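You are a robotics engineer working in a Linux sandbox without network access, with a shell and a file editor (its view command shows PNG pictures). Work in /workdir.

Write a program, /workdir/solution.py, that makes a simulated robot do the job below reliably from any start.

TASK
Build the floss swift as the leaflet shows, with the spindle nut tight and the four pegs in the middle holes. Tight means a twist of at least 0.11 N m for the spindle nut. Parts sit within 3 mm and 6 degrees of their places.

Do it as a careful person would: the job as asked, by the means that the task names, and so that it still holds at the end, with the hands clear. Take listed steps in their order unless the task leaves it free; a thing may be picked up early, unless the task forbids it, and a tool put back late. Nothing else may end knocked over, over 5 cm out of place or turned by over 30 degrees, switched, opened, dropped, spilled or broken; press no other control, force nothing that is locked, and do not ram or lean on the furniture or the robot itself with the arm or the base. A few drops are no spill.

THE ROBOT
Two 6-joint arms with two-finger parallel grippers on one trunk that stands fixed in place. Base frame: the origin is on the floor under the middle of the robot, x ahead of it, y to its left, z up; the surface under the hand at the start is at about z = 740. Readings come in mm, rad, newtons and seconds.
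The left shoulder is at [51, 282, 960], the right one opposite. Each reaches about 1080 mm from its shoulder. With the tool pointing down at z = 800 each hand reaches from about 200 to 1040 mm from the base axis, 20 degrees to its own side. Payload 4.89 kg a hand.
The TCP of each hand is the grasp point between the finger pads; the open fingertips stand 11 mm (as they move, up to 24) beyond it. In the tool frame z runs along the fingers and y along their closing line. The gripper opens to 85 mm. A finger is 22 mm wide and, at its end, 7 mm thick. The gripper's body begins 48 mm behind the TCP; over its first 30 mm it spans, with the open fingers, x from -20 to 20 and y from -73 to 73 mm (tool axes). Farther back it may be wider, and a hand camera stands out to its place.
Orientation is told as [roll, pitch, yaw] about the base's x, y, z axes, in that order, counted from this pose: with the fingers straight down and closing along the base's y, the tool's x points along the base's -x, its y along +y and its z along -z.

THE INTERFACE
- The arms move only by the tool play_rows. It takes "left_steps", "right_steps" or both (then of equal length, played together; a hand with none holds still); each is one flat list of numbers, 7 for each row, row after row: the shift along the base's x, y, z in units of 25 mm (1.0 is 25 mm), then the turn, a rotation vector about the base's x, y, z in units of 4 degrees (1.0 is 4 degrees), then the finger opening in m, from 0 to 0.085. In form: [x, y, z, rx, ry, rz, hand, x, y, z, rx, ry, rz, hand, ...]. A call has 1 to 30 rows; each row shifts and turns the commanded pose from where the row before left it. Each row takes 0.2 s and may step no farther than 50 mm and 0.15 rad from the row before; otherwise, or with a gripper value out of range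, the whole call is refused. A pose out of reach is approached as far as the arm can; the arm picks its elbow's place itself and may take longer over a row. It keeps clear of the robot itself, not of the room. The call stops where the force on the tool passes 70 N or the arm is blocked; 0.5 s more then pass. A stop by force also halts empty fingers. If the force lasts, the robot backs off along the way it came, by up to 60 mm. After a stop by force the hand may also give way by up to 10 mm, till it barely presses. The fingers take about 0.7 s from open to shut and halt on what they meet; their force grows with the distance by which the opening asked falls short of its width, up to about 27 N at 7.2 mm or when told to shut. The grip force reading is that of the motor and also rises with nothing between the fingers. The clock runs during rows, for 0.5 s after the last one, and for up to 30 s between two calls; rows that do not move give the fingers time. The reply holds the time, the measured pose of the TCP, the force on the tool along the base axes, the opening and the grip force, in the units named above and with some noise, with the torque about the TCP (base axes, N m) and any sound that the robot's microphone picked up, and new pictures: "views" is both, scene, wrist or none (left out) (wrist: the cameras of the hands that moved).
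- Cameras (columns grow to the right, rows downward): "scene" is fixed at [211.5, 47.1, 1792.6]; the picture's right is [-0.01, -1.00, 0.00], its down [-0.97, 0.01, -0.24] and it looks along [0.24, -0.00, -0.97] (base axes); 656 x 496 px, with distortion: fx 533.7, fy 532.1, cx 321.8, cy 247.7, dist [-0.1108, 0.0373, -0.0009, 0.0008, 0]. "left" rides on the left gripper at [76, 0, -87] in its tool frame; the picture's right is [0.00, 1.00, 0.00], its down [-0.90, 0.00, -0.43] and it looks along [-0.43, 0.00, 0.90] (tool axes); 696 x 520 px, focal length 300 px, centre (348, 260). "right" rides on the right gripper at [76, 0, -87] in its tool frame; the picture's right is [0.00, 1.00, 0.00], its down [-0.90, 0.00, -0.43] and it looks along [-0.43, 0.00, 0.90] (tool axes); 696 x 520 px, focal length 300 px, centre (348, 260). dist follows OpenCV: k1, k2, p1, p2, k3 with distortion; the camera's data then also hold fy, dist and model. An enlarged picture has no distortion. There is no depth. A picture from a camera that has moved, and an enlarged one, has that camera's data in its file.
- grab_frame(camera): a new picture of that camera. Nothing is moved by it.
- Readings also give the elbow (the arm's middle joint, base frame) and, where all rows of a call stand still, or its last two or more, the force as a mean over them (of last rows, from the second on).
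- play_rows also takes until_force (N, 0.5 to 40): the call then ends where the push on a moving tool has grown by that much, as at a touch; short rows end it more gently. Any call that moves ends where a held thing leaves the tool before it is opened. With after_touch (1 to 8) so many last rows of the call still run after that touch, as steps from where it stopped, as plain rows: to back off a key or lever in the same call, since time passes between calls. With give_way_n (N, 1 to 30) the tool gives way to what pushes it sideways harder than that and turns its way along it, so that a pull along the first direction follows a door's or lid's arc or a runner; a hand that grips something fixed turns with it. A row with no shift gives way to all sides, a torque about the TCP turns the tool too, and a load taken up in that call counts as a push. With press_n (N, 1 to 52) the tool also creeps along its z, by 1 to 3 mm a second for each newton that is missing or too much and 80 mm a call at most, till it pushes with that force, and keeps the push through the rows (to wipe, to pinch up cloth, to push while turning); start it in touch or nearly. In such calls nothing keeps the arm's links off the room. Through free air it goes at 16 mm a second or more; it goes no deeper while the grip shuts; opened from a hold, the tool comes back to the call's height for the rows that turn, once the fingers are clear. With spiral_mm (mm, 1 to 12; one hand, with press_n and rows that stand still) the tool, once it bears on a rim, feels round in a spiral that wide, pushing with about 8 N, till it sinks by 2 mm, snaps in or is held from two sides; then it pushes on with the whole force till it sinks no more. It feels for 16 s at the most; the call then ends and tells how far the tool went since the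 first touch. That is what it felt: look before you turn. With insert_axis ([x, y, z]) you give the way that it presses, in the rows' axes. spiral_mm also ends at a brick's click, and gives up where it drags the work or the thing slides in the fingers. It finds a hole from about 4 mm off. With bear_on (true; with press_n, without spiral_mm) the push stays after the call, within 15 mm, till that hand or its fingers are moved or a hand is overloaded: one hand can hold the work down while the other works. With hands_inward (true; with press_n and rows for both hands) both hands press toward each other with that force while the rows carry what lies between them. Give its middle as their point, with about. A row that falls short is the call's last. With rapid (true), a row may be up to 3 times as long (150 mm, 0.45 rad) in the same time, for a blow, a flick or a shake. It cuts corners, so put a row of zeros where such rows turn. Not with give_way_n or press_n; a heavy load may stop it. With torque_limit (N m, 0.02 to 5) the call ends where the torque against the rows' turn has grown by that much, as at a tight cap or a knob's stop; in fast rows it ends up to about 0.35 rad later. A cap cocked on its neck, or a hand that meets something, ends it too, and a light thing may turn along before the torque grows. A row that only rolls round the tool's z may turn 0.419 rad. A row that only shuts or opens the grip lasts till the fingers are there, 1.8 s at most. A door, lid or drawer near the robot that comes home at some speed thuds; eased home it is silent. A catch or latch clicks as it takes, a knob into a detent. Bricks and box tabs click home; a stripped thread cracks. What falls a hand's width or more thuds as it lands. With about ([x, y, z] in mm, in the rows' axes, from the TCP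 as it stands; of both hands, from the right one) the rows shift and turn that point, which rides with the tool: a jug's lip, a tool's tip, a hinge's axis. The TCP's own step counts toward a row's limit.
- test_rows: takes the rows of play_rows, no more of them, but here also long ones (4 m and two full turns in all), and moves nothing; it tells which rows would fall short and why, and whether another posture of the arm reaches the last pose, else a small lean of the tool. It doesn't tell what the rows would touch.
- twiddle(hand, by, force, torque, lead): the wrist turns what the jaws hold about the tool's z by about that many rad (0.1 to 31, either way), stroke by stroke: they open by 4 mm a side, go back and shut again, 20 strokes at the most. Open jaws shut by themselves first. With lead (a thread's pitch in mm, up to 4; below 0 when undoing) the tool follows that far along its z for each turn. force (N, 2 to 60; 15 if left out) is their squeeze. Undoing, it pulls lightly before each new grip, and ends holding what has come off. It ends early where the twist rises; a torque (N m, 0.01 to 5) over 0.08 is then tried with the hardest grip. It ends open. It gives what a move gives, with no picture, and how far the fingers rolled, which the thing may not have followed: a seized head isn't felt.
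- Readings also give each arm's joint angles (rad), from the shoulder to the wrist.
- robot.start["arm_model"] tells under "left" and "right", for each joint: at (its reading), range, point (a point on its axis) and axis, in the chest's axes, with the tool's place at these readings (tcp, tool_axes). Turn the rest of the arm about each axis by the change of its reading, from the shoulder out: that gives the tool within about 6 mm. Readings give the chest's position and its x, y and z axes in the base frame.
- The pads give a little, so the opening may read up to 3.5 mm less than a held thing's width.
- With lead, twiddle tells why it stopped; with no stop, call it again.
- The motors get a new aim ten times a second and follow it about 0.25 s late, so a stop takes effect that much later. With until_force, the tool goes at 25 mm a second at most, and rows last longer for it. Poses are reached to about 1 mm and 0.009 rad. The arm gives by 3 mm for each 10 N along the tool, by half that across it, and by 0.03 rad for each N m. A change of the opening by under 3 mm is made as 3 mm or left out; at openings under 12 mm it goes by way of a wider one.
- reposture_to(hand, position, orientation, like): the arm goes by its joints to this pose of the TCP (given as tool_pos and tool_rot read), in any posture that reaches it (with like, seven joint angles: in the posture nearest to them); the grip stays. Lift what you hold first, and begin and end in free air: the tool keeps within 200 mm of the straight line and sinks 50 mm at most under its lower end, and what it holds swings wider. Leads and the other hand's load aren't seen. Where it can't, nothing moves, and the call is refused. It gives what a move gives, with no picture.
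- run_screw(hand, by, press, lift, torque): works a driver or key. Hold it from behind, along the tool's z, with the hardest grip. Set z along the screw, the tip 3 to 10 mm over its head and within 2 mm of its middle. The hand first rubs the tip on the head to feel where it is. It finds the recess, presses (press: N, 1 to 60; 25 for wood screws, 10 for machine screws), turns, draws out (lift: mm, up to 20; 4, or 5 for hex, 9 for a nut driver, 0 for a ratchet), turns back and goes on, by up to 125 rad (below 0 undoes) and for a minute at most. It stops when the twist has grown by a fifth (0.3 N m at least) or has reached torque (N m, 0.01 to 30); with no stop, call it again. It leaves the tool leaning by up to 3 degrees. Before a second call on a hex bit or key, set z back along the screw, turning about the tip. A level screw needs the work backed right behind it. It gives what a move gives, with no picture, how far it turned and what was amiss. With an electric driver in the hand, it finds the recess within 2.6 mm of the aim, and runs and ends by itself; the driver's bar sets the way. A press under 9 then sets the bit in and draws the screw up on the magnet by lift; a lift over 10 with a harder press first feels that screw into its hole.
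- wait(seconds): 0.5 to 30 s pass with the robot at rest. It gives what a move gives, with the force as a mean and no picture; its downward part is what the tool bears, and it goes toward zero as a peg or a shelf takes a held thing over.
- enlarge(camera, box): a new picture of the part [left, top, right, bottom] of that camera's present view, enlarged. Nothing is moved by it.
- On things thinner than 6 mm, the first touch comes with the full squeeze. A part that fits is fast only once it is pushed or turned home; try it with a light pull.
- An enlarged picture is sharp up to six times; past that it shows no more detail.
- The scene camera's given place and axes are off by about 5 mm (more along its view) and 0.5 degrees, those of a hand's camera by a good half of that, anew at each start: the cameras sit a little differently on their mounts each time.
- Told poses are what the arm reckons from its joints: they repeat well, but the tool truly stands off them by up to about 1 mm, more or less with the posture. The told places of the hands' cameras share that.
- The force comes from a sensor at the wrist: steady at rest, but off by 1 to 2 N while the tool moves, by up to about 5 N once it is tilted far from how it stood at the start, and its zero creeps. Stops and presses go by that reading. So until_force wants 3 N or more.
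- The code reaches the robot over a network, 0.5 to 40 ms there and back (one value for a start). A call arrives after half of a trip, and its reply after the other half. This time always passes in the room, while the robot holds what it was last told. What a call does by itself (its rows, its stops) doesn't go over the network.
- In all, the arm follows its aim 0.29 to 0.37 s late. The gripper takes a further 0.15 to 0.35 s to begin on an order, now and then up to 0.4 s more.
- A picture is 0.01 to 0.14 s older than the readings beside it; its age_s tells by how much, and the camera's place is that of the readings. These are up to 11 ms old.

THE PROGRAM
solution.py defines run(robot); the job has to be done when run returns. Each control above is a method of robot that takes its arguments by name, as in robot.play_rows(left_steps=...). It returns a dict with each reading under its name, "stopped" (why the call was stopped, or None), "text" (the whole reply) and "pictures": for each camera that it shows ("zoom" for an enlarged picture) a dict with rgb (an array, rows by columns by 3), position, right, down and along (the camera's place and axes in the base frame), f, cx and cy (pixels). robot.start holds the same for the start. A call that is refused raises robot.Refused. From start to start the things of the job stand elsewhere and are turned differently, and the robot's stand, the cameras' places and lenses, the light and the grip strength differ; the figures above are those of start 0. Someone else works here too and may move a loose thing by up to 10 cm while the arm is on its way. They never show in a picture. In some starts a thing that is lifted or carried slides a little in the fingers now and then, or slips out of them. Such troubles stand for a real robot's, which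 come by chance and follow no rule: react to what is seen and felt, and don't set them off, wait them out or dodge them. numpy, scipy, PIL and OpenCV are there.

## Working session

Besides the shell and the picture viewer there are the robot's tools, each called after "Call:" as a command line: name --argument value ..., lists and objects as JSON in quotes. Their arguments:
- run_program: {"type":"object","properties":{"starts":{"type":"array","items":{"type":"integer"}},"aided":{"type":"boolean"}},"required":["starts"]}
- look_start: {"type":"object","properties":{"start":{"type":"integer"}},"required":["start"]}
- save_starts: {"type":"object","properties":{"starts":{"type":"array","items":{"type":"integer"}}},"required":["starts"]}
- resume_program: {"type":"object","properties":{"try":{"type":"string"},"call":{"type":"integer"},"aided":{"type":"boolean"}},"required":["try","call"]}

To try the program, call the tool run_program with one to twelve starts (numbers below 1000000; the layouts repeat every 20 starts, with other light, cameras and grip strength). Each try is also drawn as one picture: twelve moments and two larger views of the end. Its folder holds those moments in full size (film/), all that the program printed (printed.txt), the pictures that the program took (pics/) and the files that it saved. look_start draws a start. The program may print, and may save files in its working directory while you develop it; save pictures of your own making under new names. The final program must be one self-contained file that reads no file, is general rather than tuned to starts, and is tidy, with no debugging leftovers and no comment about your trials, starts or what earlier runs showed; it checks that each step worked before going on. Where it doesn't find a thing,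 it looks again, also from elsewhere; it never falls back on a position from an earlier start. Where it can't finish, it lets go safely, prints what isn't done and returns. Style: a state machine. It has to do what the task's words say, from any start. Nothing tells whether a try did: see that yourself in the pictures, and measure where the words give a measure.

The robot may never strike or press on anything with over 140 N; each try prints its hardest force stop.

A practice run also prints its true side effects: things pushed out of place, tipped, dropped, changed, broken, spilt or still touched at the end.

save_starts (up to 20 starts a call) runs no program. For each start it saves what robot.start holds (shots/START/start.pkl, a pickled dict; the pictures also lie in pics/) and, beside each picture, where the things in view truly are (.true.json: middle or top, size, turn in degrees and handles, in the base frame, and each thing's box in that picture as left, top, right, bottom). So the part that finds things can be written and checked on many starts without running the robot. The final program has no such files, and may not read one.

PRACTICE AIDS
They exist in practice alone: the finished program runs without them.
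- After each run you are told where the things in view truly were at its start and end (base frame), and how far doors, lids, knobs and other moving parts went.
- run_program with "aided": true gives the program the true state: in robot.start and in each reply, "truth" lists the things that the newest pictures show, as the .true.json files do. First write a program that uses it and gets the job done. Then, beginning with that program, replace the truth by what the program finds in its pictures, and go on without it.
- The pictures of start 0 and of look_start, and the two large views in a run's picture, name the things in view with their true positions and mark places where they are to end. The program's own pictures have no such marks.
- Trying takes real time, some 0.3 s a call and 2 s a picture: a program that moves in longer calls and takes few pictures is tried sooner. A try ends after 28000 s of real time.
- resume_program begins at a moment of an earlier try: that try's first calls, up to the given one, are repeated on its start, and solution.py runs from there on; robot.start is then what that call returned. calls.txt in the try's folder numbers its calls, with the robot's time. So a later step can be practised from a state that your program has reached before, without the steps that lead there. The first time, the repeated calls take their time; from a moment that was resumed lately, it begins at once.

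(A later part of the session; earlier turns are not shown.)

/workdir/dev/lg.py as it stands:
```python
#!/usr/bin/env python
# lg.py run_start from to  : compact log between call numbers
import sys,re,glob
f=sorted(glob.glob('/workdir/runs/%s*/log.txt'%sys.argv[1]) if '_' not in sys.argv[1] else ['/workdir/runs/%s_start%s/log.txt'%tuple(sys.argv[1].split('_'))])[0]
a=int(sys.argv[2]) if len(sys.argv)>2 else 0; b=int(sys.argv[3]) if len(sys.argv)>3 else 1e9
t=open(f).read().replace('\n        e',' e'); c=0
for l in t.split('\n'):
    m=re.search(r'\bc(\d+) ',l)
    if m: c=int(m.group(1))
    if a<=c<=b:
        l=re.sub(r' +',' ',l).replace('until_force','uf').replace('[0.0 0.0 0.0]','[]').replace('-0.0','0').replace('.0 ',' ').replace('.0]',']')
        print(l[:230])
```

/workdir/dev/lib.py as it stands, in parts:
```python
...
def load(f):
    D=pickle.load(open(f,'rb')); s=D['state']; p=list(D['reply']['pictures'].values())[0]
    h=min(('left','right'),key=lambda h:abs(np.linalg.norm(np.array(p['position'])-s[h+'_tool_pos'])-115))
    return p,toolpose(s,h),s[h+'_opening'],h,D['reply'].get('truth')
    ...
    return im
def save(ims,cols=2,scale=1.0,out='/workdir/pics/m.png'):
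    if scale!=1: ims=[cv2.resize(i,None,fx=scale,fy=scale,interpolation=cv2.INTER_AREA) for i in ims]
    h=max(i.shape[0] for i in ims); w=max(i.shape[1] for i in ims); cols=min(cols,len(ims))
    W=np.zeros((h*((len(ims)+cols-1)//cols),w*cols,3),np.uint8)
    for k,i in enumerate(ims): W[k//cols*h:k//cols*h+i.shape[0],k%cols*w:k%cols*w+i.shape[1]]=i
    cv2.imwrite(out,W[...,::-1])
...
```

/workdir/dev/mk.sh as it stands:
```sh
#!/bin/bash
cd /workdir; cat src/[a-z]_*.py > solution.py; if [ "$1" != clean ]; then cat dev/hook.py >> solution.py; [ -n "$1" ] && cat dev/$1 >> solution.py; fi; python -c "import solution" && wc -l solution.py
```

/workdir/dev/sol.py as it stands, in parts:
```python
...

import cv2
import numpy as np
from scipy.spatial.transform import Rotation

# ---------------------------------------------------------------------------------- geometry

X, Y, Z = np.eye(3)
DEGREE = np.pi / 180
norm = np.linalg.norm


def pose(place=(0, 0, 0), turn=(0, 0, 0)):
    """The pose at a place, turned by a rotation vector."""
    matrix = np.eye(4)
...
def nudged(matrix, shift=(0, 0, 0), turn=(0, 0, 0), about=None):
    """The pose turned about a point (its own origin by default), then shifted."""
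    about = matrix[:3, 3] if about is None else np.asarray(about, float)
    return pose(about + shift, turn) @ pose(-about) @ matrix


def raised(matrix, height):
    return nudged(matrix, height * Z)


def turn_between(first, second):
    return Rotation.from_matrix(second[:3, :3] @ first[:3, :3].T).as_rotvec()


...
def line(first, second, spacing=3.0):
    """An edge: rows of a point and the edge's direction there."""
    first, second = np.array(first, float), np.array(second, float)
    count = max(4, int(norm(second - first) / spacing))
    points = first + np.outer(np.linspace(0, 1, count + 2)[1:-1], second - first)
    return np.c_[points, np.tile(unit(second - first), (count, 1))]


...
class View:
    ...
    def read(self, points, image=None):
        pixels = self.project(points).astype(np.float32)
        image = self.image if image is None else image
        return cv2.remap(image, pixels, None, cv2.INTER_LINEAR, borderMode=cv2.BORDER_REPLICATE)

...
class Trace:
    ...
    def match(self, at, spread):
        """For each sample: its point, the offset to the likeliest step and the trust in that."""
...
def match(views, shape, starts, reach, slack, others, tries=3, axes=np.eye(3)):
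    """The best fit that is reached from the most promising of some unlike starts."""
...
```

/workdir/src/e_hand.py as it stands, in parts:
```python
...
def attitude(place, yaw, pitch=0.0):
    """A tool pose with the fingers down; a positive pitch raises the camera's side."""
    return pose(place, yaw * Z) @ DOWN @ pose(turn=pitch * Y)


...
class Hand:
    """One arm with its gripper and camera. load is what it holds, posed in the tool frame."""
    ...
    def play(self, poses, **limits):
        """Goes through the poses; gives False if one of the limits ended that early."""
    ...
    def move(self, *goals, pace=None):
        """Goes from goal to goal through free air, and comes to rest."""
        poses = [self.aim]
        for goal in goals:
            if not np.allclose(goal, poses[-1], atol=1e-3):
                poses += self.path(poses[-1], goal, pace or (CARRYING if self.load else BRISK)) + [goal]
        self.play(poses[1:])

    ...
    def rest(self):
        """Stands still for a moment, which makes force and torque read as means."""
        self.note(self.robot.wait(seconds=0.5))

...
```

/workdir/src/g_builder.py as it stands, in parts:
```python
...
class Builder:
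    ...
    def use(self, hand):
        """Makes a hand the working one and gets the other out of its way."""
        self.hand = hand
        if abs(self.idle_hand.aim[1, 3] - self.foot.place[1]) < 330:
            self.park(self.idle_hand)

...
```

```bash
cd /workdir; python dev/lg.py 036_18 405 452; cat dev/x_scan.py
```

```text
RELEASE (third peg) c405 t519 wall 821
 c406 t520.8 r n1 [451.4 248.1 884.7] [0.3 0.1 -2.2] F [-0.1 -0.8 -0.2] Tz 0.01 o 31.8 g 0 e [0.3 -0.2 0.1] [0.2 0 -0.3]
 c407 t522.2 r n4 [451.5 247.7 921.1] [0.3 0.1 -2.2] F [0.6 -1.2 -0.6] Tz 01 o 31.8 g 0 e [0.1 -0.4 0.2] []
 m95 peg v [408] merit 0.78 seen 71 [452.7 248.4 842.7] tilt [-0.2 -0.2] up yaw 88.4 d [-0.1 0.1 -0.6] err [0.7 -0.6 -0.3] 0.04s
CHOOSE (fourth peg) c408 t522 wall 825
APPROACH (fourth peg) c408 t522 wall 825
 c409 t524.4 r n7 [514.9 -0.2 879.7] [-0.3 -0.1 0] F [0.1 -0.4 0.2] Tz 0.00 o 41.1 g 0 e [-0.4 -0.6 0] [-0.3 -0.1 0]
 m96 peg v [410] merit 0.80 seen 81 [475.1 -44.8 790.5] tilt [-0.1 0] up yaw 0 d [-0.2 -0.1 -0.2] err [0.1 0.2 0.5] 0.05s
 choice ('cost 0 room 5.0', '[475.1 -44.7 830.6]', 'yaw 0 pitch 0 open 40') 0.04s
 c412 t525.8 r n3 [474.5 -45.2 868.6] [-0.3 -0.1 0] F [0.4 -0.5 0.3] Tz 0.01 o 41.1 g 0.1 e [-0.6 -0.5 0] [-0.3 -0.1 0]
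 m97 peg v [410, 413] merit 0.87 seen 165 [475.2 -44.9 789.9] tilt [0 0] up yaw 0 d [0.1 -0.1 -0.5] err [0.2 0.1 -0.1] 0.10s
 choice ('cost 0 room 5.0', '[475.2 -44.9 830.1]', 'yaw 0 pitch 0 open 40') 0.04s
PICK (fourth peg) c414 t526 wall 829
 c415 t527.9 r n6 [475.3 -44.4 855.7] [0.1 0.2 0.5] F [0.4 -0.5 0.6] Tz 0.02 o 41.1 g 0 e [0.1 0.5 -0.4] [0.1 0.2 0.5]
 c416 t530.4 r n9 [475.8 -44.3 830.9] [0.1 0.2 0.5] F [0 -0.5 0.4] Tz 0.01 o 41.1 g 0 uf e [0.6 0.6 0.4] [0.1 0.2 0.5]
 c417 t531.8 r n1 [475.8 -44.3 830.9] [0.1 0.2 0.5] F [0.1 -0.4 0.7] Tz 0.01 o 18.9 g 38.9 e [0.6 0.6 0.4] [0.1 0.2 0.5]
 c418 t533.5 r n5 [475.3 -44.5 856] [0.1 0.2 0.5] F [0.1 -1.1 -1.1] Tz 01 o 18.9 g 38.2 e [0.1 0.4 0.5] [0.1 0.2 0.5]
ALIGN (fourth peg) c418 t534 wall 838
 choice ('cost 0.1 room 5.0', '[447.5 52.2 884.7]', 'yaw -1 pitch 0 open 31') 0.01s
 c420 t536.4 r n11 [464 52.1 910.7] [0.3 0.2 -1] F [0.1 -0.6 0.1] Tz 01 o 18.9 g 38.9 e [0.5 0.2 0.3] [0.2 0 0.2]
 m98 peg v [421] merit 0.83 seen 83 [464.1 51.9 869.3] tilt [-0.5 0.1] up yaw -1.5 d [0.7 -0.5 -0.5] err [1.1 -0.1 -0.7] 0.09s
 m99 arm v [421, 422] merit 0.95 seen 338 [449.9 150.2 809.9] tilt [-0.1 0] up yaw 88.5 d [0 0 0] err [-0.1 0.2 -0.1] 0.13s
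 choice ('cost 0.1 room 5.0', '[447.1 52.2 885.3]', 'yaw -1 pitch 0 open 31') 0.01s
 c424 t538.3 r n5 [446.8 51.9 903.1] [1 0 -1.1] F [0.3 -0.8 0.4] Tz 0.01 o 18.9 g 38.7 e [-0.3 -0.3 0.1] [0.2 -0.1 -0.1]
INSERT_PEG (fourth peg) c424 t538 wall 844
 m100 peg v [425] merit 0.82 seen 83 [446.9 52.2 861.9] tilt [0.2 -0.1] up yaw -1.6 d [-0.2 0 0.2] err [0.9 0.2 -1.1] 0.09s
 m101 arm v [425, 426] merit 0.93 seen 318 [450 150.3 809.8] tilt [-0.1 0] up yaw 88.4 d [0.1 0.1 -0.1] err [0 0.3 -0.2] 0.07s
 sight r 0.14 t -0.33 depth -4.5 dip 0.2
 c427 t539.6 r n2 [447.3 52.2 902.9] [1 0 -1.1] F [-0.3 -0.5 0.4] Tz 0.01 o 18.9 g 38.3 e [-0.1 -0.1 -0.1] [0.2 -0.1 -0.1]
 c428 t541.4 r n6 [447.4 52.3 895.1] [0.9 0 -1] F [0.1 -1.9 0.6] Tz 0.02 o 18.9 g 38.7 e [0 0 0] [0.1 -0.1 0]
 m102 peg v [429] merit 0.81 seen 83 [447.6 52.5 853.8] tilt [0.1 -0.1] up yaw -1.5 d [0 0 -0.1] err [0.6 -0.5 -1.2] 0.09s
 m103 arm v [429, 430] merit 0.94 seen 303 [449.9 150.4 809.9] tilt [0.9 0] up yaw 88.6 d [0.1 0.1 0] err [-0.1 0.4 -0.1] 0.07s
 sight r -0.23 t 0.13 depth 2.1 dip 1.6
 c431 t543.3 r n5 [447.2 52.4 901.7] [1 0 -1.1] F [0.6 -1.5 -0.7] Tz 0.00 o 18.9 g 38.9 e [-0.2 0.1 0.3] [0.1 -0.1 -0.1]
 m104 peg v [432] merit 0.82 seen 84 [446.4 52.5 860.3] tilt [-0.1 1.9] up yaw -1.6 d [-1 -0.1 -0.1] err [0.4 0.5 -0.7] 0.09s
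 m105 arm v [432, 433] merit 0.33 seen 315 [449.3 149.1 810.5] tilt [-2.4 -0.8] up yaw 88.1 d [-0.6 -1.1 0.6] err [5.3 0.1 0.5] 0.07s
SETBACK the arm is not where it was expected
RECOVER (fourth peg) c433 t543 wall 861
 c435 t546.4 r n6 [447.2 52.3 976.1] [1 0 -1.1] F [0.1 -0.9 -0.5] Tz 01 o 18.9 g 37.7 heard: thud e [-0.2 0 0.1] [0.1 -0.1 -0.1]
SURVEY (fourth peg) c435 t546 wall 873
 c436 t548.8 r n9 [409.6 -70.4 1020.1] [0.1 -0.1 -0.1] F [0.5 -0.8 -0.5] Tz 0.00 o 18.9 g 39.2 e [0.2 -0.2 0.1] [0.1 -0.1 -0.1]
 c437 t550.7 l n6 [408.4 369.5 1019.3] [-0.2 0 0.5] F [-0.7 0.9 0.4] Tz 0.04 o 85.1 g 0.1 e [-1 -0.3 -0.7] [-0.2 0 0.5]
 m106 arm v [438, 439] merit 0.93 seen 492 [443.3 153.1 809.9] tilt [0 0.2] up yaw 124.6 d [-6.6 2.8 0] err [-0.7 0.1 -0.1] 0.51s
 m107 feet v [438, 439] merit 0.85 seen 479 [443.3 153 758] tilt [-0.1 0.1] up yaw 88.8 d [0 -0.1 0.1] err [-0.7 0 0] 0.45s
 m108 peg v [438, 439] merit 0.38 seen 127 [364.3 99.4 849.2] tilt [-1 -0.1] up yaw -145.4 d [1.8 2.2 6.2] err [-3.7 -9.6 -1.8] 0.06s
 m109 peg v [438, 439] merit 0.17 seen 155 [521.9 209.9 851.8] tilt [0.3 -0.5] up yaw -145.4 d [-1.9 1.5 7.7] err [153.9 100.9 0.8] 0.08s
 m110 peg v [438, 439] merit 0.20 seen 116 [386.5 232.6 849.1] tilt [-1.1 1.4] up yaw 124.6 d [-1.2 -1 5.5] err [60.5 26.6 91.1] 0.06s
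 m111 peg v [438, 439] merit 0.19 seen 172 [500.9 74.1 845.4] tilt [-0.4 -2.3] up yaw 124.6 d [1.8 1.8 2] err [132.9 -34.9 -5.6] 0.08s
 search v [438, 439] 3 1.1s peg[326 207 759]91 peg[369 355 756]90 peg[369 118 843]14
CHOOSE (first peg) c439 t551 wall 882
 c440 t555 l n6 [363.6 579.7 1039.3] [-0.3 0 0.5] F [-0.5 0 0.2] Tz 0.03 o 85.1 g 0.1 e [-0.8 -0.1 -0.7] [-0.3 0 0.5]
ALIGN (first peg) c440 t555 wall 885
 choice ('cost 4.6 room 5.0', '[362.3 97.7 884.6]', 'yaw -84 pitch -1 open 31') 0.03s
 c443 t558.4 r n13 [364 81.9 910.4] [1.1 -1.8 -84.9] F [0.3 -1 0] Tz 0.02 o 18.9 g 38.5 e [0.3 0.2 0.1] [0.1 0 0]
 m112 peg v [444] merit 0.83 seen 84 [364.2 81.2 869.5] tilt [-0.7 0.1] up yaw -85.4 d [-0.1 -0.2 0.5] err [0.2 -0.8 -0.5] 0.09s
 m113 arm v [444, 445] merit 0.80 seen 262 [443.8 153.1 809.7] tilt [0.2 -0.4] dn yaw -145.4 d [0.5 0.2 -0.3] err [-0.2 0.1 -0.3] 0.11s
 choice ('cost 3.8 room 5.0', '[362.6 97.5 883.7]', 'yaw -84 pitch -1 open 31') 0.02s
 c448 t560.3 r n5 [362.6 97.7 901.8] [1.3 -1.2 -84.9] F [0.6 -1.6 0.7] Tz 0.02 o 18.9 g 38.5 e [0 0.2 0.4] [-0.2 -0.1 0]
INSERT_PEG (first peg) c448 t560 wall 894
 m114 peg v [449] merit 0.80 seen 84 [362.9 97.4 860.8] tilt [-0.2 0] up yaw -85.4 d [0 0 -0.1] err [-0.1 -0.6 -1.2] 0.09s
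 m115 arm v [449, 450] merit 0.85 seen 253 [443.7 153.3 810.6] tilt [2.5 -4] dn yaw -146.4 d [-0.1 0.1 0.9] err [-0.3 -0.7 -0.4] 0.05s
 sight r -0.21 t 2.02 depth -10.8 dip 6.5
 c451 t561.7 r n3 [362.6 97.9 899.8] [1.3 -1.2 -84.9] F [0.1 -0.7 0.5] Tz 0.01 o 18.9 g 38.7 e [0 0.4 0.3] [-0.2 -0.1 0]
 m116 peg v [452] merit 0.80 seen 84 [362.9 97.5 858.7] tilt [-0.1 0] up yaw -85.4 d [0 -0.1 -0.2] err [-0.1 -0.5 -1.3] 0.09s
 m117 arm v [452, 453] merit 0.85 seen 252 [443.7 153.6 810.6] tilt [2.4 -4] dn yaw -146.5 d [-0.1 0.4 0.9] err [-0.3 -0.4 -0.4] 0.06s
 sight r -0.13 t 2.25 depth -8.6 dip 6.4
STEPS[-4:] = [Step(s.name, PEG, t.base, t.seat) for s, t in zip(STEPS[-4:], STEPS[-1:] + STEPS[-4:-1])]
PEG_STEPS = STEPS[-4:]
def _rel(b, views):
    hand = b.hand; arm = b.built[b.step.base]
    ax = hand.tool[:3, :3]
    pf = refine(views[:1], PEG, hand.held.at, (3, 1, 3, 1, 5, 1), Solids(), 1.0, axes=ax)
    down = unit(np.cross(Z, b.entry() - arm.place))
    af = match(views, ARM, [nudged(arm.at, turn=t * DEGREE * down) for t in (0, 2, 4, -2)], 2.0, (1, 1, 1, 1, 3, 2), b.obstacles(arm) + hand.held.solids)
    hole = carry(af.at @ inverse(arm.at), b.entry())
    return carry(pf.at, -39.5 * Z) - hole, b.entry()[2] - hole[2], af.merit
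def _go(b):
    hand = b.hand
    step = b.step
    rng = np.random.default_rng(1)
    offs = [(r, 0) for r in (0, .3, .6, .9, 1.2, -.3, -.6, -.9)] + [(0.2, t) for t in (.4, .8, 1.2, -.4, -.8, -1.2)] + list(rng.normal(0, .35, (14, 2)))
    for dr, dt in offs:
        was = b.built[step.base].at
        b.refit_arm(step.base, [hand.look()], 40)
        jump = np.degrees(turn_between(was, b.built[step.base].at))[2]
        b.align()
        goal, hole = b.choice.tool, b.entry()
        out = unit((hole - b.foot.place) * (1, 1, 0)); tan = np.cross(Z, out)
        over = nudged(raised(goal, b.depth + 3), dr * out + dt * tan)
        hand.steady(over, hole + 3 * Z)
        res = []
        for enter in (3.0, 5.5):
            hand.play(hand.path(hand.aim, raised(hand.aim, goal[2, 3] + b.depth - enter - hand.tool[2, 3]), 1.6))
            tip = carry(hand.tool @ inverse(raised(goal, b.depth)), hole) - hole
            rel, d, m = _rel(b, [hand.look(hole + ring(40.0, 0)[:, :3]), hand.look()])
            res.append('(%.2f %.2f %.1f) v(%.2f %.2f %.1f) dip %.1f%s|' % (tip @ out, tip @ tan, -tip[2], rel @ out, rel @ tan, -rel[2], d, ' BAD' if m < .6 else ''))
            if d > 1.0: break
        hand.play(hand.path(hand.aim, raised(hand.aim, enter + 2), 1.5))
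        rel, d, m = _rel(b, [hand.look(hole + ring(40.0, 0)[:, :3]), hand.look()])
        _log('R jump %.1f' % jump, *res, 'out %.1f' % d)
        hand.play(hand.path(hand.aim, raised(hand.aim, 12), 2.0))
```

```bash
cd /workdir; cat > dev/jit.py <<'E'
import re,glob,numpy as np
rows=[]
for f in sorted(glob.glob('runs/03[1-6]*/log.txt')):
    t=open(f).read().replace('\n        e',' e'); st=''; prev=None
    for l in t.split('\n'):
        m=re.match(r'([A-Z_]+) ',l)
        if m: st=m.group(1)
        m=re.match(r'\s+c(\d+) t\S+ (.) n(\d+) \[(.*?)\] \[(.*?)\].* e \[(.*?)\]',l)
        if m:
            p=np.array(m.group(4).split(),float); e=np.array(m.group(6).split(),float); aim=p-e
            if prev and st=='INSERT_PEG' and np.abs(aim-prev[2])[:2].max()<0.16 and abs(aim[2]-prev[2][2])>1:
                rows.append([int(m.group(3)),aim[2]-prev[2][2],*prev[1][:2],*(p-prev[0])[:2],*e[:2]])
            prev=(p,e,aim)
R=np.array(rows); print(len(R))
for name,sel in (('first',R[:,1]<-5),('later',(R[:,1]>-5)&(R[:,1]<0)),('up',R[:,1]>0)):
    r=R[sel]; print(name,len(r),'d mean',r[:,4:6].mean(0).round(2),'sd',r[:,4:6].std(0).round(2),'e before sd',r[:,2:4].std(0).round(2),'after',r[:,6:8].mean(0).round(2),r[:,6:8].std(0).round(2))
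import matplotlib; matplotlib.use('Agg'); import matplotlib.pyplot as P
f,a=P.subplots(2,3,figsize=(13,8))
for j,(name,sel) in enumerate((('first',R[:,1]<-5),('later',(R[:,1]>-5)&(R[:,1]<0)),('up',R[:,1]>0))):
    r=R[sel]+np.random.normal(0,.02,R[sel].shape)
    for k in (0,1):
        a[k,j].plot(r[:,2+k],r[:,6+k],'.'); a[k,j].set_title(name+' xy'[1+k]); a[k,j].set_xlim(-1,1); a[k,j].set_ylim(-1,1); a[k,j].grid()
P.savefig('pics/m.png',dpi=70)
E
python dev/jit.py
```

```text
411
first 109 d mean [-0.02 -0.01] sd [0.24 0.19] e before sd [0.38 0.35] after [0.11 0.09] [0.41 0.31]
later 284 d mean [-0.  0.] sd [0.16 0.18] e before sd [0.41 0.34] after [0.11 0.1 ] [0.41 0.34]
up 18 d mean [ 0.02 -0.04] sd [0.2 0.2] e before sd [0.41 0.2 ] after [0.04 0.02] [0.43 0.24]Traceback (most recent call last):
  File "/workdir/dev/jit.py", line 17, in <module>
    import matplotlib; matplotlib.use('Agg'); import matplotlib.pyplot as P
    ^^^^^^^^^^^^^^^^^
ModuleNotFoundError: No module named 'matplotlib'
```

```bash
cd /workdir; python - <<'E'
s=open('dev/jit.py').read()
s=s[:s.index('import matplotlib')]+'''
import cv2
im=np.full((800,1200,3),255,np.uint8)
for j,(name,sel) in enumerate((('first',R[:,1]<-5),('later',(R[:,1]>-5)&(R[:,1]<0)),('up',R[:,1]>0))):
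    r=R[sel]+np.random.normal(0,.015,R[sel].shape)
    for k in (0,1):
        cx,cy=200+400*j,200+400*k
        for g in (-1,-.5,0,.5,1):
            cv2.line(im,(int(cx+g*160),cy-160),(int(cx+g*160),cy+160),(200,200,200)); cv2.line(im,(cx-160,int(cy+g*160)),(cx+160,int(cy+g*160)),(200,200,200))
        cv2.putText(im,name+' '+'xy'[k],(cx-160,cy-170),0,.6,(0,0,0))
        for a,b in zip(r[:,2+k],r[:,6+k]): cv2.circle(im,(int(cx+160*a),int(cy-160*b)),2,(200,0,0),-1)
cv2.imwrite('pics/m.png',im)
'''
open('dev/jit.py','w').write(s)
E
python dev/jit.py
```

```text
411
first 109 d mean [-0.02 -0.01] sd [0.24 0.19] e before sd [0.38 0.35] after [0.11 0.09] [0.41 0.31]
later 284 d mean [-0.  0.] sd [0.16 0.18] e before sd [0.41 0.34] after [0.11 0.1 ] [0.41 0.34]
up 18 d mean [ 0.02 -0.04] sd [0.2 0.2] e before sd [0.41 0.2 ] after [0.04 0.02] [0.43 0.24]
```

View /workdir/pics/m.png

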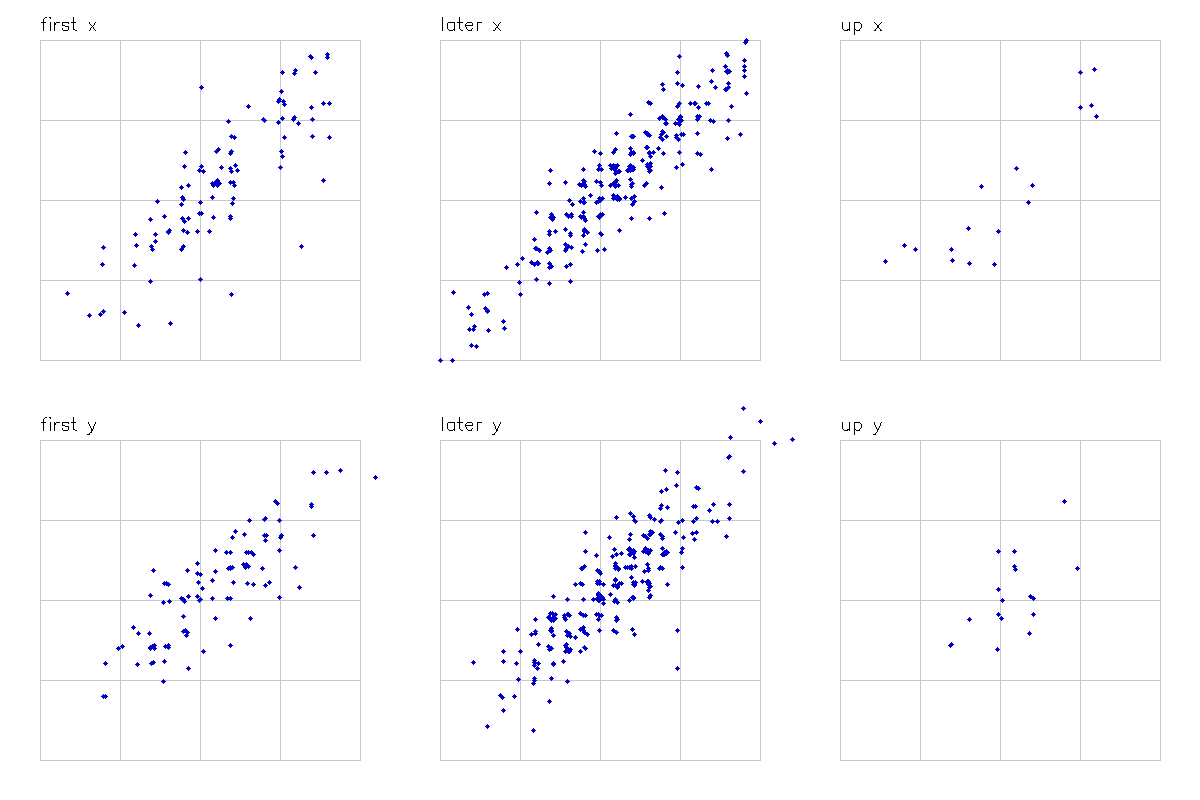

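```bash
cd /workdir; cat > dev/x_jit.py <<'E'
def run(robot):
    import pickle
    h = Hand(robot, 'right'); out = {}
    base = attitude((420, 100, 960), 0)
    h.move(attitude((420, -100, 1000), 0)); 
    l = Hand(robot, 'left'); l.move(attitude((420, 480, 1090), 0))
    h.move(base)
    def rec(k, goal):
        out.setdefault(k, []).append(np.r_[goal[:3, 3] - base[:3, 3], h.tool[:3, 3] - base[:3, 3], np.degrees(turn_between(base, h.tool))])
    for i in range(6):
        h.rest(); rec('rest', base)
    for rep in range(3):
        for z in (0, -2, -4, -6, -8, -6, -4, -2):
            g = raised(base, z); h.play([g]); rec('vert', g)
    for amp in (1.7, 3, 6):
        for i in range(10):
            h.play([nudged(base, (amp, amp, amp)), base]); rec('same%g' % amp, base)
    for amp in (1.7, 4):
        for i in range(21):
            g = nudged(base, (0.1 * i, 0.1 * i, 0))
            h.play([nudged(g, (amp, amp, amp)), g]); rec('ramp%g' % amp, g)
    h.move(base)
    for i in range(21):
        g = nudged(base, (0.1 * i, 0.1 * i, 0))
        h.play([raised(g, 4), g]); rec('rampz', g)
    h.move(base)
    for i in range(21):
        g = nudged(base, (0.15 * i, 0.15 * i, 0))
        h.play([g]); rec('creep', g)
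    pickle.dump(out, open('jit.pkl', 'wb'))
E
dev/mk.sh x_jit.py
```

```text
1746 solution.py
```

Call:
run_program --starts '[19]' --aided true

```text
start 19: the program ran to its end; ended at 149 s after 149 calls; force stops 0; side effects: none; picture: runs/037_start19/film.png
truly, at the start (base frame, mm): cross foot middle [395.0, 245.0, 758.0], turned 0.0 degrees; wooden hub middle [528.0, -234.0, 764.0], turned 87.0 degrees; nylon washer middle [390.0, -225.0, 760.0], turned -90.0 degrees; nylon washer middle [470.0, -225.0, 760.0], turned -90.0 degrees; swift arm middle [403.0, 315.0, 757.0], turned 0.0 degrees; swift arm middle [403.0, 380.0, 757.0], turned 0.0 degrees; swift peg middle [305.0, -145.0, 790.0], turned -90.0 degrees; swift peg middle [365.0, -145.0, 790.0], turned -90.0 degrees; swift peg middle [425.0, -145.0, 790.0], turned -90.0 degrees; swift peg middle [485.0, -145.0, 790.0], turned -90.0 degrees; spindle nut middle [244.0, -234.0, 756.0], turned 17.0 degrees; spindle foot middle [400.0, 50.0, 791.0], turned -90.0 degrees; swift leaflet middle [734.0, 3.0, 873.0], turned -108.0 degrees; floss swift board middle [395.0, 50.0, 752.0], turned -90.0 degrees; teal t-shirt middle [815.0, -506.0, 768.0], its own corners (two of the hem, then the upper outer ends) [[752.0, -488.0, 742.0], [781.0, -575.0, 742.0], [811.0, -602.0, 741.0], [771.0, -423.0, 741.0]], the middle of its top edge [915.0, -527.0, 742.0], 20% lying open
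truly, at the end (base frame, mm): cross foot middle [395.0, 245.0, 758.0], turned 0.0 degrees; wooden hub middle [528.0, -234.0, 764.0], turned 87.0 degrees; nylon washer middle [390.0, -225.0, 760.0], turned -90.0 degrees; nylon washer middle [470.0, -225.0, 760.0], turned -90.0 degrees; swift arm middle [403.0, 315.0, 757.0], turned 0.0 degrees; swift arm middle [403.0, 380.0, 757.0], turned 0.0 degrees; swift peg middle [305.0, -145.0, 790.0], turned -90.0 degrees; swift peg middle [365.0, -145.0, 790.0], turned -90.0 degrees; swift peg middle [425.0, -145.0, 790.0], turned -90.0 degrees; swift peg middle [485.0, -145.0, 790.0], turned -90.0 degrees; spindle nut middle [244.0, -234.0, 756.0], turned 17.0 degrees; spindle foot middle [400.0, 50.0, 791.0], turned -90.0 degrees; floss swift board middle [395.0, 50.0, 752.0], turned -90.0 degrees; swift leaflet middle [734.0, 3.0, 873.0], turned -108.0 degrees
```

```bash
cd /workdir; python - <<'E'
import pickle,numpy as np
np.set_printoptions(precision=2,suppress=True,linewidth=200)
o=pickle.load(open('runs/037_start19/jit.pkl','rb'))
for k,v in o.items():
    v=np.array(v); print(k,'sd',(v[:,3:6]-v[:,:3]).std(0))
    for c,n in ((0,'cx'),(2,'cz'),(3,'x'),(4,'y'),(5,'z'),(6,'rx'),(7,'ry')):
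        if v[:,c].std()>1e-6: print('  ',n,' '.join('%5.*f'%(1 if c<6 else 2,x) for x in v[:,c]))
E
```

```text
rest sd [0.   0.05 0.  ]
   y  -0.8  -0.7  -0.7  -0.8  -0.8  -0.7
vert sd [0.13 0.09 0.21]
   cz   0.0  -2.0  -4.0  -6.0  -8.0  -6.0  -4.0  -2.0   0.0  -2.0  -4.0  -6.0  -8.0  -6.0  -4.0  -2.0   0.0  -2.0  -4.0  -6.0  -8.0  -6.0  -4.0  -2.0
   x  -0.2  -0.2  -0.2  -0.3  -0.2  -0.3  -0.5  -0.4  -0.2  -0.4  -0.5  -0.1  -0.3  -0.4  -0.5  -0.3  -0.3  -0.2  -0.3  -0.3  -0.2  -0.6  -0.3  -0.5
   y  -0.7  -0.8  -0.9  -0.7  -0.9  -0.9  -0.8  -0.9  -0.9  -0.9  -0.9  -0.9  -0.8  -0.9  -0.9  -0.9  -0.8  -1.0  -0.8  -1.0  -1.1  -0.9  -1.0  -0.9
   z  -0.2  -1.3  -3.5  -5.3  -7.3  -5.9  -3.6  -1.7   0.3  -1.6  -3.7  -5.7  -7.7  -5.9  -3.6  -1.4   0.6  -1.4  -3.7  -5.5  -7.4  -5.6  -3.5  -1.4
same1.7 sd [0.34 0.23 0.25]
   x  -0.3   0.6  -0.3  -0.5   0.3   0.3   0.3   0.3   0.3   0.2
   y  -1.3  -0.8  -0.8  -0.7  -0.4  -0.5  -0.7  -0.9  -0.8  -0.8
   z   0.3   0.3   0.4  -0.3   0.6   0.6   0.6   0.3   0.3   0.2
same3 sd [0.17 0.16 0.24]
   x   0.2   0.0   0.1   0.1  -0.3   0.1   0.0  -0.2  -0.3  -0.1
   y  -0.8  -0.9  -0.5  -0.5  -0.5  -0.6  -0.4  -0.4  -0.5  -0.5
   z   0.4   0.3   0.5  -0.1  -0.1  -0.1   0.3   0.2   0.5  -0.1
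same6 sd [0.19 0.22 0.21]
   x  -0.2   0.0  -0.1  -0.4  -0.3  -0.6  -0.1  -0.1  -0.2   0.1
   y  -0.8  -0.5  -0.6  -0.3  -0.9  -0.9  -1.1  -0.7  -0.7  -0.6
   z  -0.1   0.5   0.4   0.1   0.2   0.4   0.1   0.6   0.2   0.5
ramp1.7 sd [0.18 0.32 0.17]
   cx   0.0   0.1   0.2   0.3   0.4   0.5   0.6   0.7   0.8   0.9   1.0   1.1   1.2   1.3   1.4   1.5   1.6   1.7   1.8   1.9   2.0
   x   0.1   0.0  -0.1  -0.1   0.4   0.2   0.5   0.5   0.4   0.7   0.5   0.5   1.0   1.1   1.5   1.2   1.2   1.6   1.7   1.7   2.0
   y  -0.7  -0.9   0.0   0.1   0.3   0.3   0.1   0.3  -0.1  -0.3   0.5   0.6   0.7   0.9   1.1   1.3   1.4   0.6   0.8   1.3   1.5
   z   0.2   0.2   0.1   0.2   0.0   0.0   0.3   0.2   0.3   0.3   0.3   0.3  -0.1   0.1   0.4   0.1   0.2   0.3  -0.2   0.2   0.6
ramp4 sd [0.25 0.31 0.17]
   cx   0.0   0.1   0.2   0.3   0.4   0.5   0.6   0.7   0.8   0.9   1.0   1.1   1.2   1.3   1.4   1.5   1.6   1.7   1.8   1.9   2.0
   x   0.0  -0.3   0.4   0.1   0.4   0.0   0.9   0.6   0.7   0.7   0.9   0.9   0.8   1.6   1.1   1.4   1.4   2.0   2.3   1.8   2.0
   y  -1.0  -1.0  -0.7  -0.9   0.0  -0.3  -0.3  -0.3   0.2  -0.3   0.0  -0.1   1.1   0.6   0.5   0.5   0.7   0.9   1.2   0.5   1.7
   z   0.3   0.3   0.2   0.3   0.1   0.1   0.1   0.2  -0.2  -0.1   0.2   0.0   0.2  -0.1  -0.3  -0.1   0.1   0.0   0.3  -0.1   0.0
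rampz sd [0.22 0.19 0.22]
   cx   0.0   0.1   0.2   0.3   0.4   0.5   0.6   0.7   0.8   0.9   1.0   1.1   1.2   1.3   1.4   1.5   1.6   1.7   1.8   1.9   2.0
   x   0.1   0.4   0.4   0.4   0.4   0.4   0.4   0.5   0.5   1.2   1.3   1.3   1.1   1.2   1.2   1.2   1.3   1.4   1.4   2.0   2.1
   y  -0.7  -0.7  -0.6  -0.6  -0.6  -0.6  -0.5  -0.4  -0.4  -0.2  -0.2  -0.1   0.7   0.6   0.7   0.7   0.8   0.9   0.9   1.0   1.1
   z   0.5   0.3   0.0   0.4   0.1  -0.2   0.5   0.3   0.4   0.4   0.5   0.3  -0.1   0.0   0.1  -0.1   0.5   0.3   0.4   0.3   0.1
creep sd [0.43 0.3  0.1 ]
   cx   0.0   0.1   0.3   0.4   0.6   0.8   0.9   1.1   1.2   1.4   1.5   1.6   1.8   1.9   2.1   2.2   2.4   2.6   2.7   2.9   3.0
   x  -0.4  -0.4  -0.4   0.5   0.3   0.4   0.4   0.4   0.4   1.5   1.4   1.4   1.4   0.9   0.9   0.9   0.9   2.0   1.9   2.0   1.9
   y  -0.8  -0.8  -0.8  -0.5  -0.5  -0.5  -0.5  -0.5  -0.5  -0.1  -0.1  -0.1  -0.1   0.9   0.8   0.9   0.8   1.2   1.2   1.2   1.2
   z   0.0   0.0   0.0   0.1   0.2   0.2   0.2   0.2   0.2   0.1   0.1   0.1   0.1   0.2   0.2   0.2   0.2   0.4   0.3   0.3   0.3
```

```bash
cd /workdir; cat > dev/pg.py <<'E'
import re,glob,sys
for f in sorted(glob.glob('runs/%s*/log.txt'%(sys.argv[1] if len(sys.argv)>1 else '03[1-6]'))):
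    st=None; seq=[]
    def flush(end):
        if seq and (len(sys.argv)>2 or max(s[3] for s in seq)>0.75 or end!='RELEASE'):
            print(f[5:-8].replace('_start','_'),st,' '.join('(%.2f %.1f d%.1f%s)'%(s[0],s[1],s[2],' D%.1f'%s[3] if abs(s[3])>.45 else '') for s in seq[:14]),end)
    for l in open(f):
        m=re.match(r'([A-Z_]+) (.*)',l)
        if m:
            flush(m.group(1)); seq=[]
            st=re.sub(r' t\d+.*','',m.group(2)).replace(' peg','') if m.group(1)=='INSERT_PEG' else None
        m=re.match(r'\s+sight r (\S+) t (\S+) depth (\S+) dip (\S+)',l)
        if m: seq.append([float(x) for x in m.groups()])
E
python dev/pg.py; grep -h -A12 '^TIGHTEN' runs/036_start{0,1,3}/log.txt | grep -o 'Tz [-0-9.]*' | tr '\n' ' '
```

```text
031_10 (third) c357 (-0.28 0.1 d-4.3) (-0.31 -0.2 d2.2 D1.4) (-0.24 -0.4 d-2.1) (0.11 -0.5 d3.5) (0.14 -0.4 d5.7) (0.14 -0.4 d9.6) (0.16 -0.5 d13.8) RELEASE
031_10 (fourth) c403 (-0.20 -0.3 d-4.5) (-0.36 0.4 d2.3 D1.7) (-0.17 0.3 d-2.4) (0.28 0.4 d3.0) (0.27 0.4 d6.1) (0.22 0.4 d9.6) (0.21 0.6 d13.9) RELEASE
031_11 (second) c292 (-0.22 0.5 d-3.9) (-0.41 0.2 d1.4 D2.4) (-0.10 0.0 d-2.0) (-0.16 -0.1 d2.8) (-0.16 0.0 d6.0) (-0.17 0.0 d9.7) (-0.19 -0.1 d13.9) RELEASE
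031_13 (second) c315 (-0.12 0.5 d-4.1) (-0.33 -0.2 d1.7 D1.7) (0.04 -0.0 d-2.9) (-0.13 -0.3 d3.4) (-0.16 -0.1 d6.4) (-0.09 -0.1 d9.4) (-0.07 -0.1 d13.7) RELEASE
034_12 (fourth) c420 (-0.33 0.1 d-4.2) (-0.30 0.1 d2.3 D1.0) (-0.05 -0.0 d-2.3) (-0.15 0.2 d2.9) (-0.20 0.2 d5.4) (-0.11 0.1 d10.6) (0.26 0.5 d13.5) RELEASE
034_14 (third) c388 (0.02 0.3 d-4.4) (-0.34 0.0 d1.8 D1.9) (-0.01 -0.2 d-2.3) (-0.11 -0.4 d3.4) (-0.10 -0.3 d5.5) (-0.06 -0.3 d9.8) (-0.06 -0.2 d13.8) RELEASE
034_15 (fourth) c413 (0.36 0.1 d-4.3) (-0.35 0.0 d2.1 D1.6) (-0.13 0.1 d-3.3) (-0.20 0.3 d3.3) (-0.22 0.2 d5.4) (-0.22 0.4 d10.4) (-0.22 0.4 d13.5) RELEASE
034_16 (first) c420 (-0.05 0.2 d-4.0) (-0.28 0.0 d1.8 D2.1) (-0.15 0.1 d-2.5) (-0.28 -0.1 d1.6 D2.0) (-0.02 0.0 d-2.6) (-0.16 -0.3 d3.7) (-0.17 -0.2 d5.6) (0.28 -0.1 d10.0) (0.27 -0.1 d13.0) RELEASE
034_18 (second) c401 (0.17 0.7 d-3.9) (-0.25 -0.2 d2.3 D0.8) (-0.09 -0.3 d4.5) (-0.11 -0.2 d5.5) (-0.09 -0.2 d10.2) (0.05 -0.3 d13.8) RELEASE
036_0 (third) c378 (-0.29 0.2 d-3.9) (-0.25 -0.4 d2.1 D2.1) (-0.32 -0.2 d-2.5) (-0.21 -0.3 d2.2 D1.2) (-0.25 -0.1 d-2.3) (-0.21 -0.2 d3.1) (-0.22 -0.2 d5.7) (-0.21 -0.3 d9.8) (-0.13 -0.5 d13.8) RELEASE
036_12 (first) c311 (0.22 0.3 d-4.3 D0.5) (-0.45 0.1 d1.9 D1.6) (-0.43 -0.1 d-2.8) (0.08 -0.1 d3.0) (0.09 -0.0 d6.1) (0.05 -0.1 d9.8) (0.01 -0.2 d13.6) RELEASE
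036_18 (fourth) c424 (0.14 -0.3 d-4.5) (-0.23 0.1 d2.1 D1.6) SETBACK
036_18 (first) c448 (-0.21 2.0 d-10.8 D6.5) (-0.13 2.2 d-8.6 D6.4) (-0.14 2.4 d-8.3 D6.2) (-0.30 2.1 d-9.7 D6.4) (-0.16 2.4 d-8.7 D6.2) (-0.21 2.3 d-8.9 D6.2) (-0.23 2.3 d-8.8 D6.0) (-0.24 2.3 d-8.8 D6.0) (-0.22 2.4 d-7.9 D6.4) (-0.26 2.4 d-8.8 D6.0) (-0.24 2.4 d-8.7 D6.0) (-0.25 2.5 d-8.7 D6.0) (-0.21 2.6 d-7.7 D6.4) (-0.23 2.5 d-9.0 D6.2) SETBACK
036_19 (third) c370 (0.68 0.1 d-3.8) (-0.31 -0.6 d1.9 D0.7) (-0.29 -0.6 d1.9 D2.8) SETBACK
036_3 (third) c392 (0.26 0.2 d-4.2) (-0.41 -0.0 d2.4 D1.0) (-0.19 -0.2 d-2.8) (-0.50 -0.4 d1.9 D1.2) (-0.34 -0.5 d-2.7) (-0.14 -0.3 d3.3) (-0.13 -0.3 d5.7) (-0.13 -0.3 d9.5) (0.01 -0.5 d14.2) RELEASE
Tz -0.02 Tz -0.01 Tz -0.03 Tz -0.03 Tz -0.02 Tz 0.01 Tz 0.01 Tz 0.02 Tz 0.02 Tz 0.02 Tz 0.02 Tz 0.04 Tz 0.00 Tz 0.00 Tz 0.00 Tz 0.01 Tz 0.01 Tz 0.03 
```

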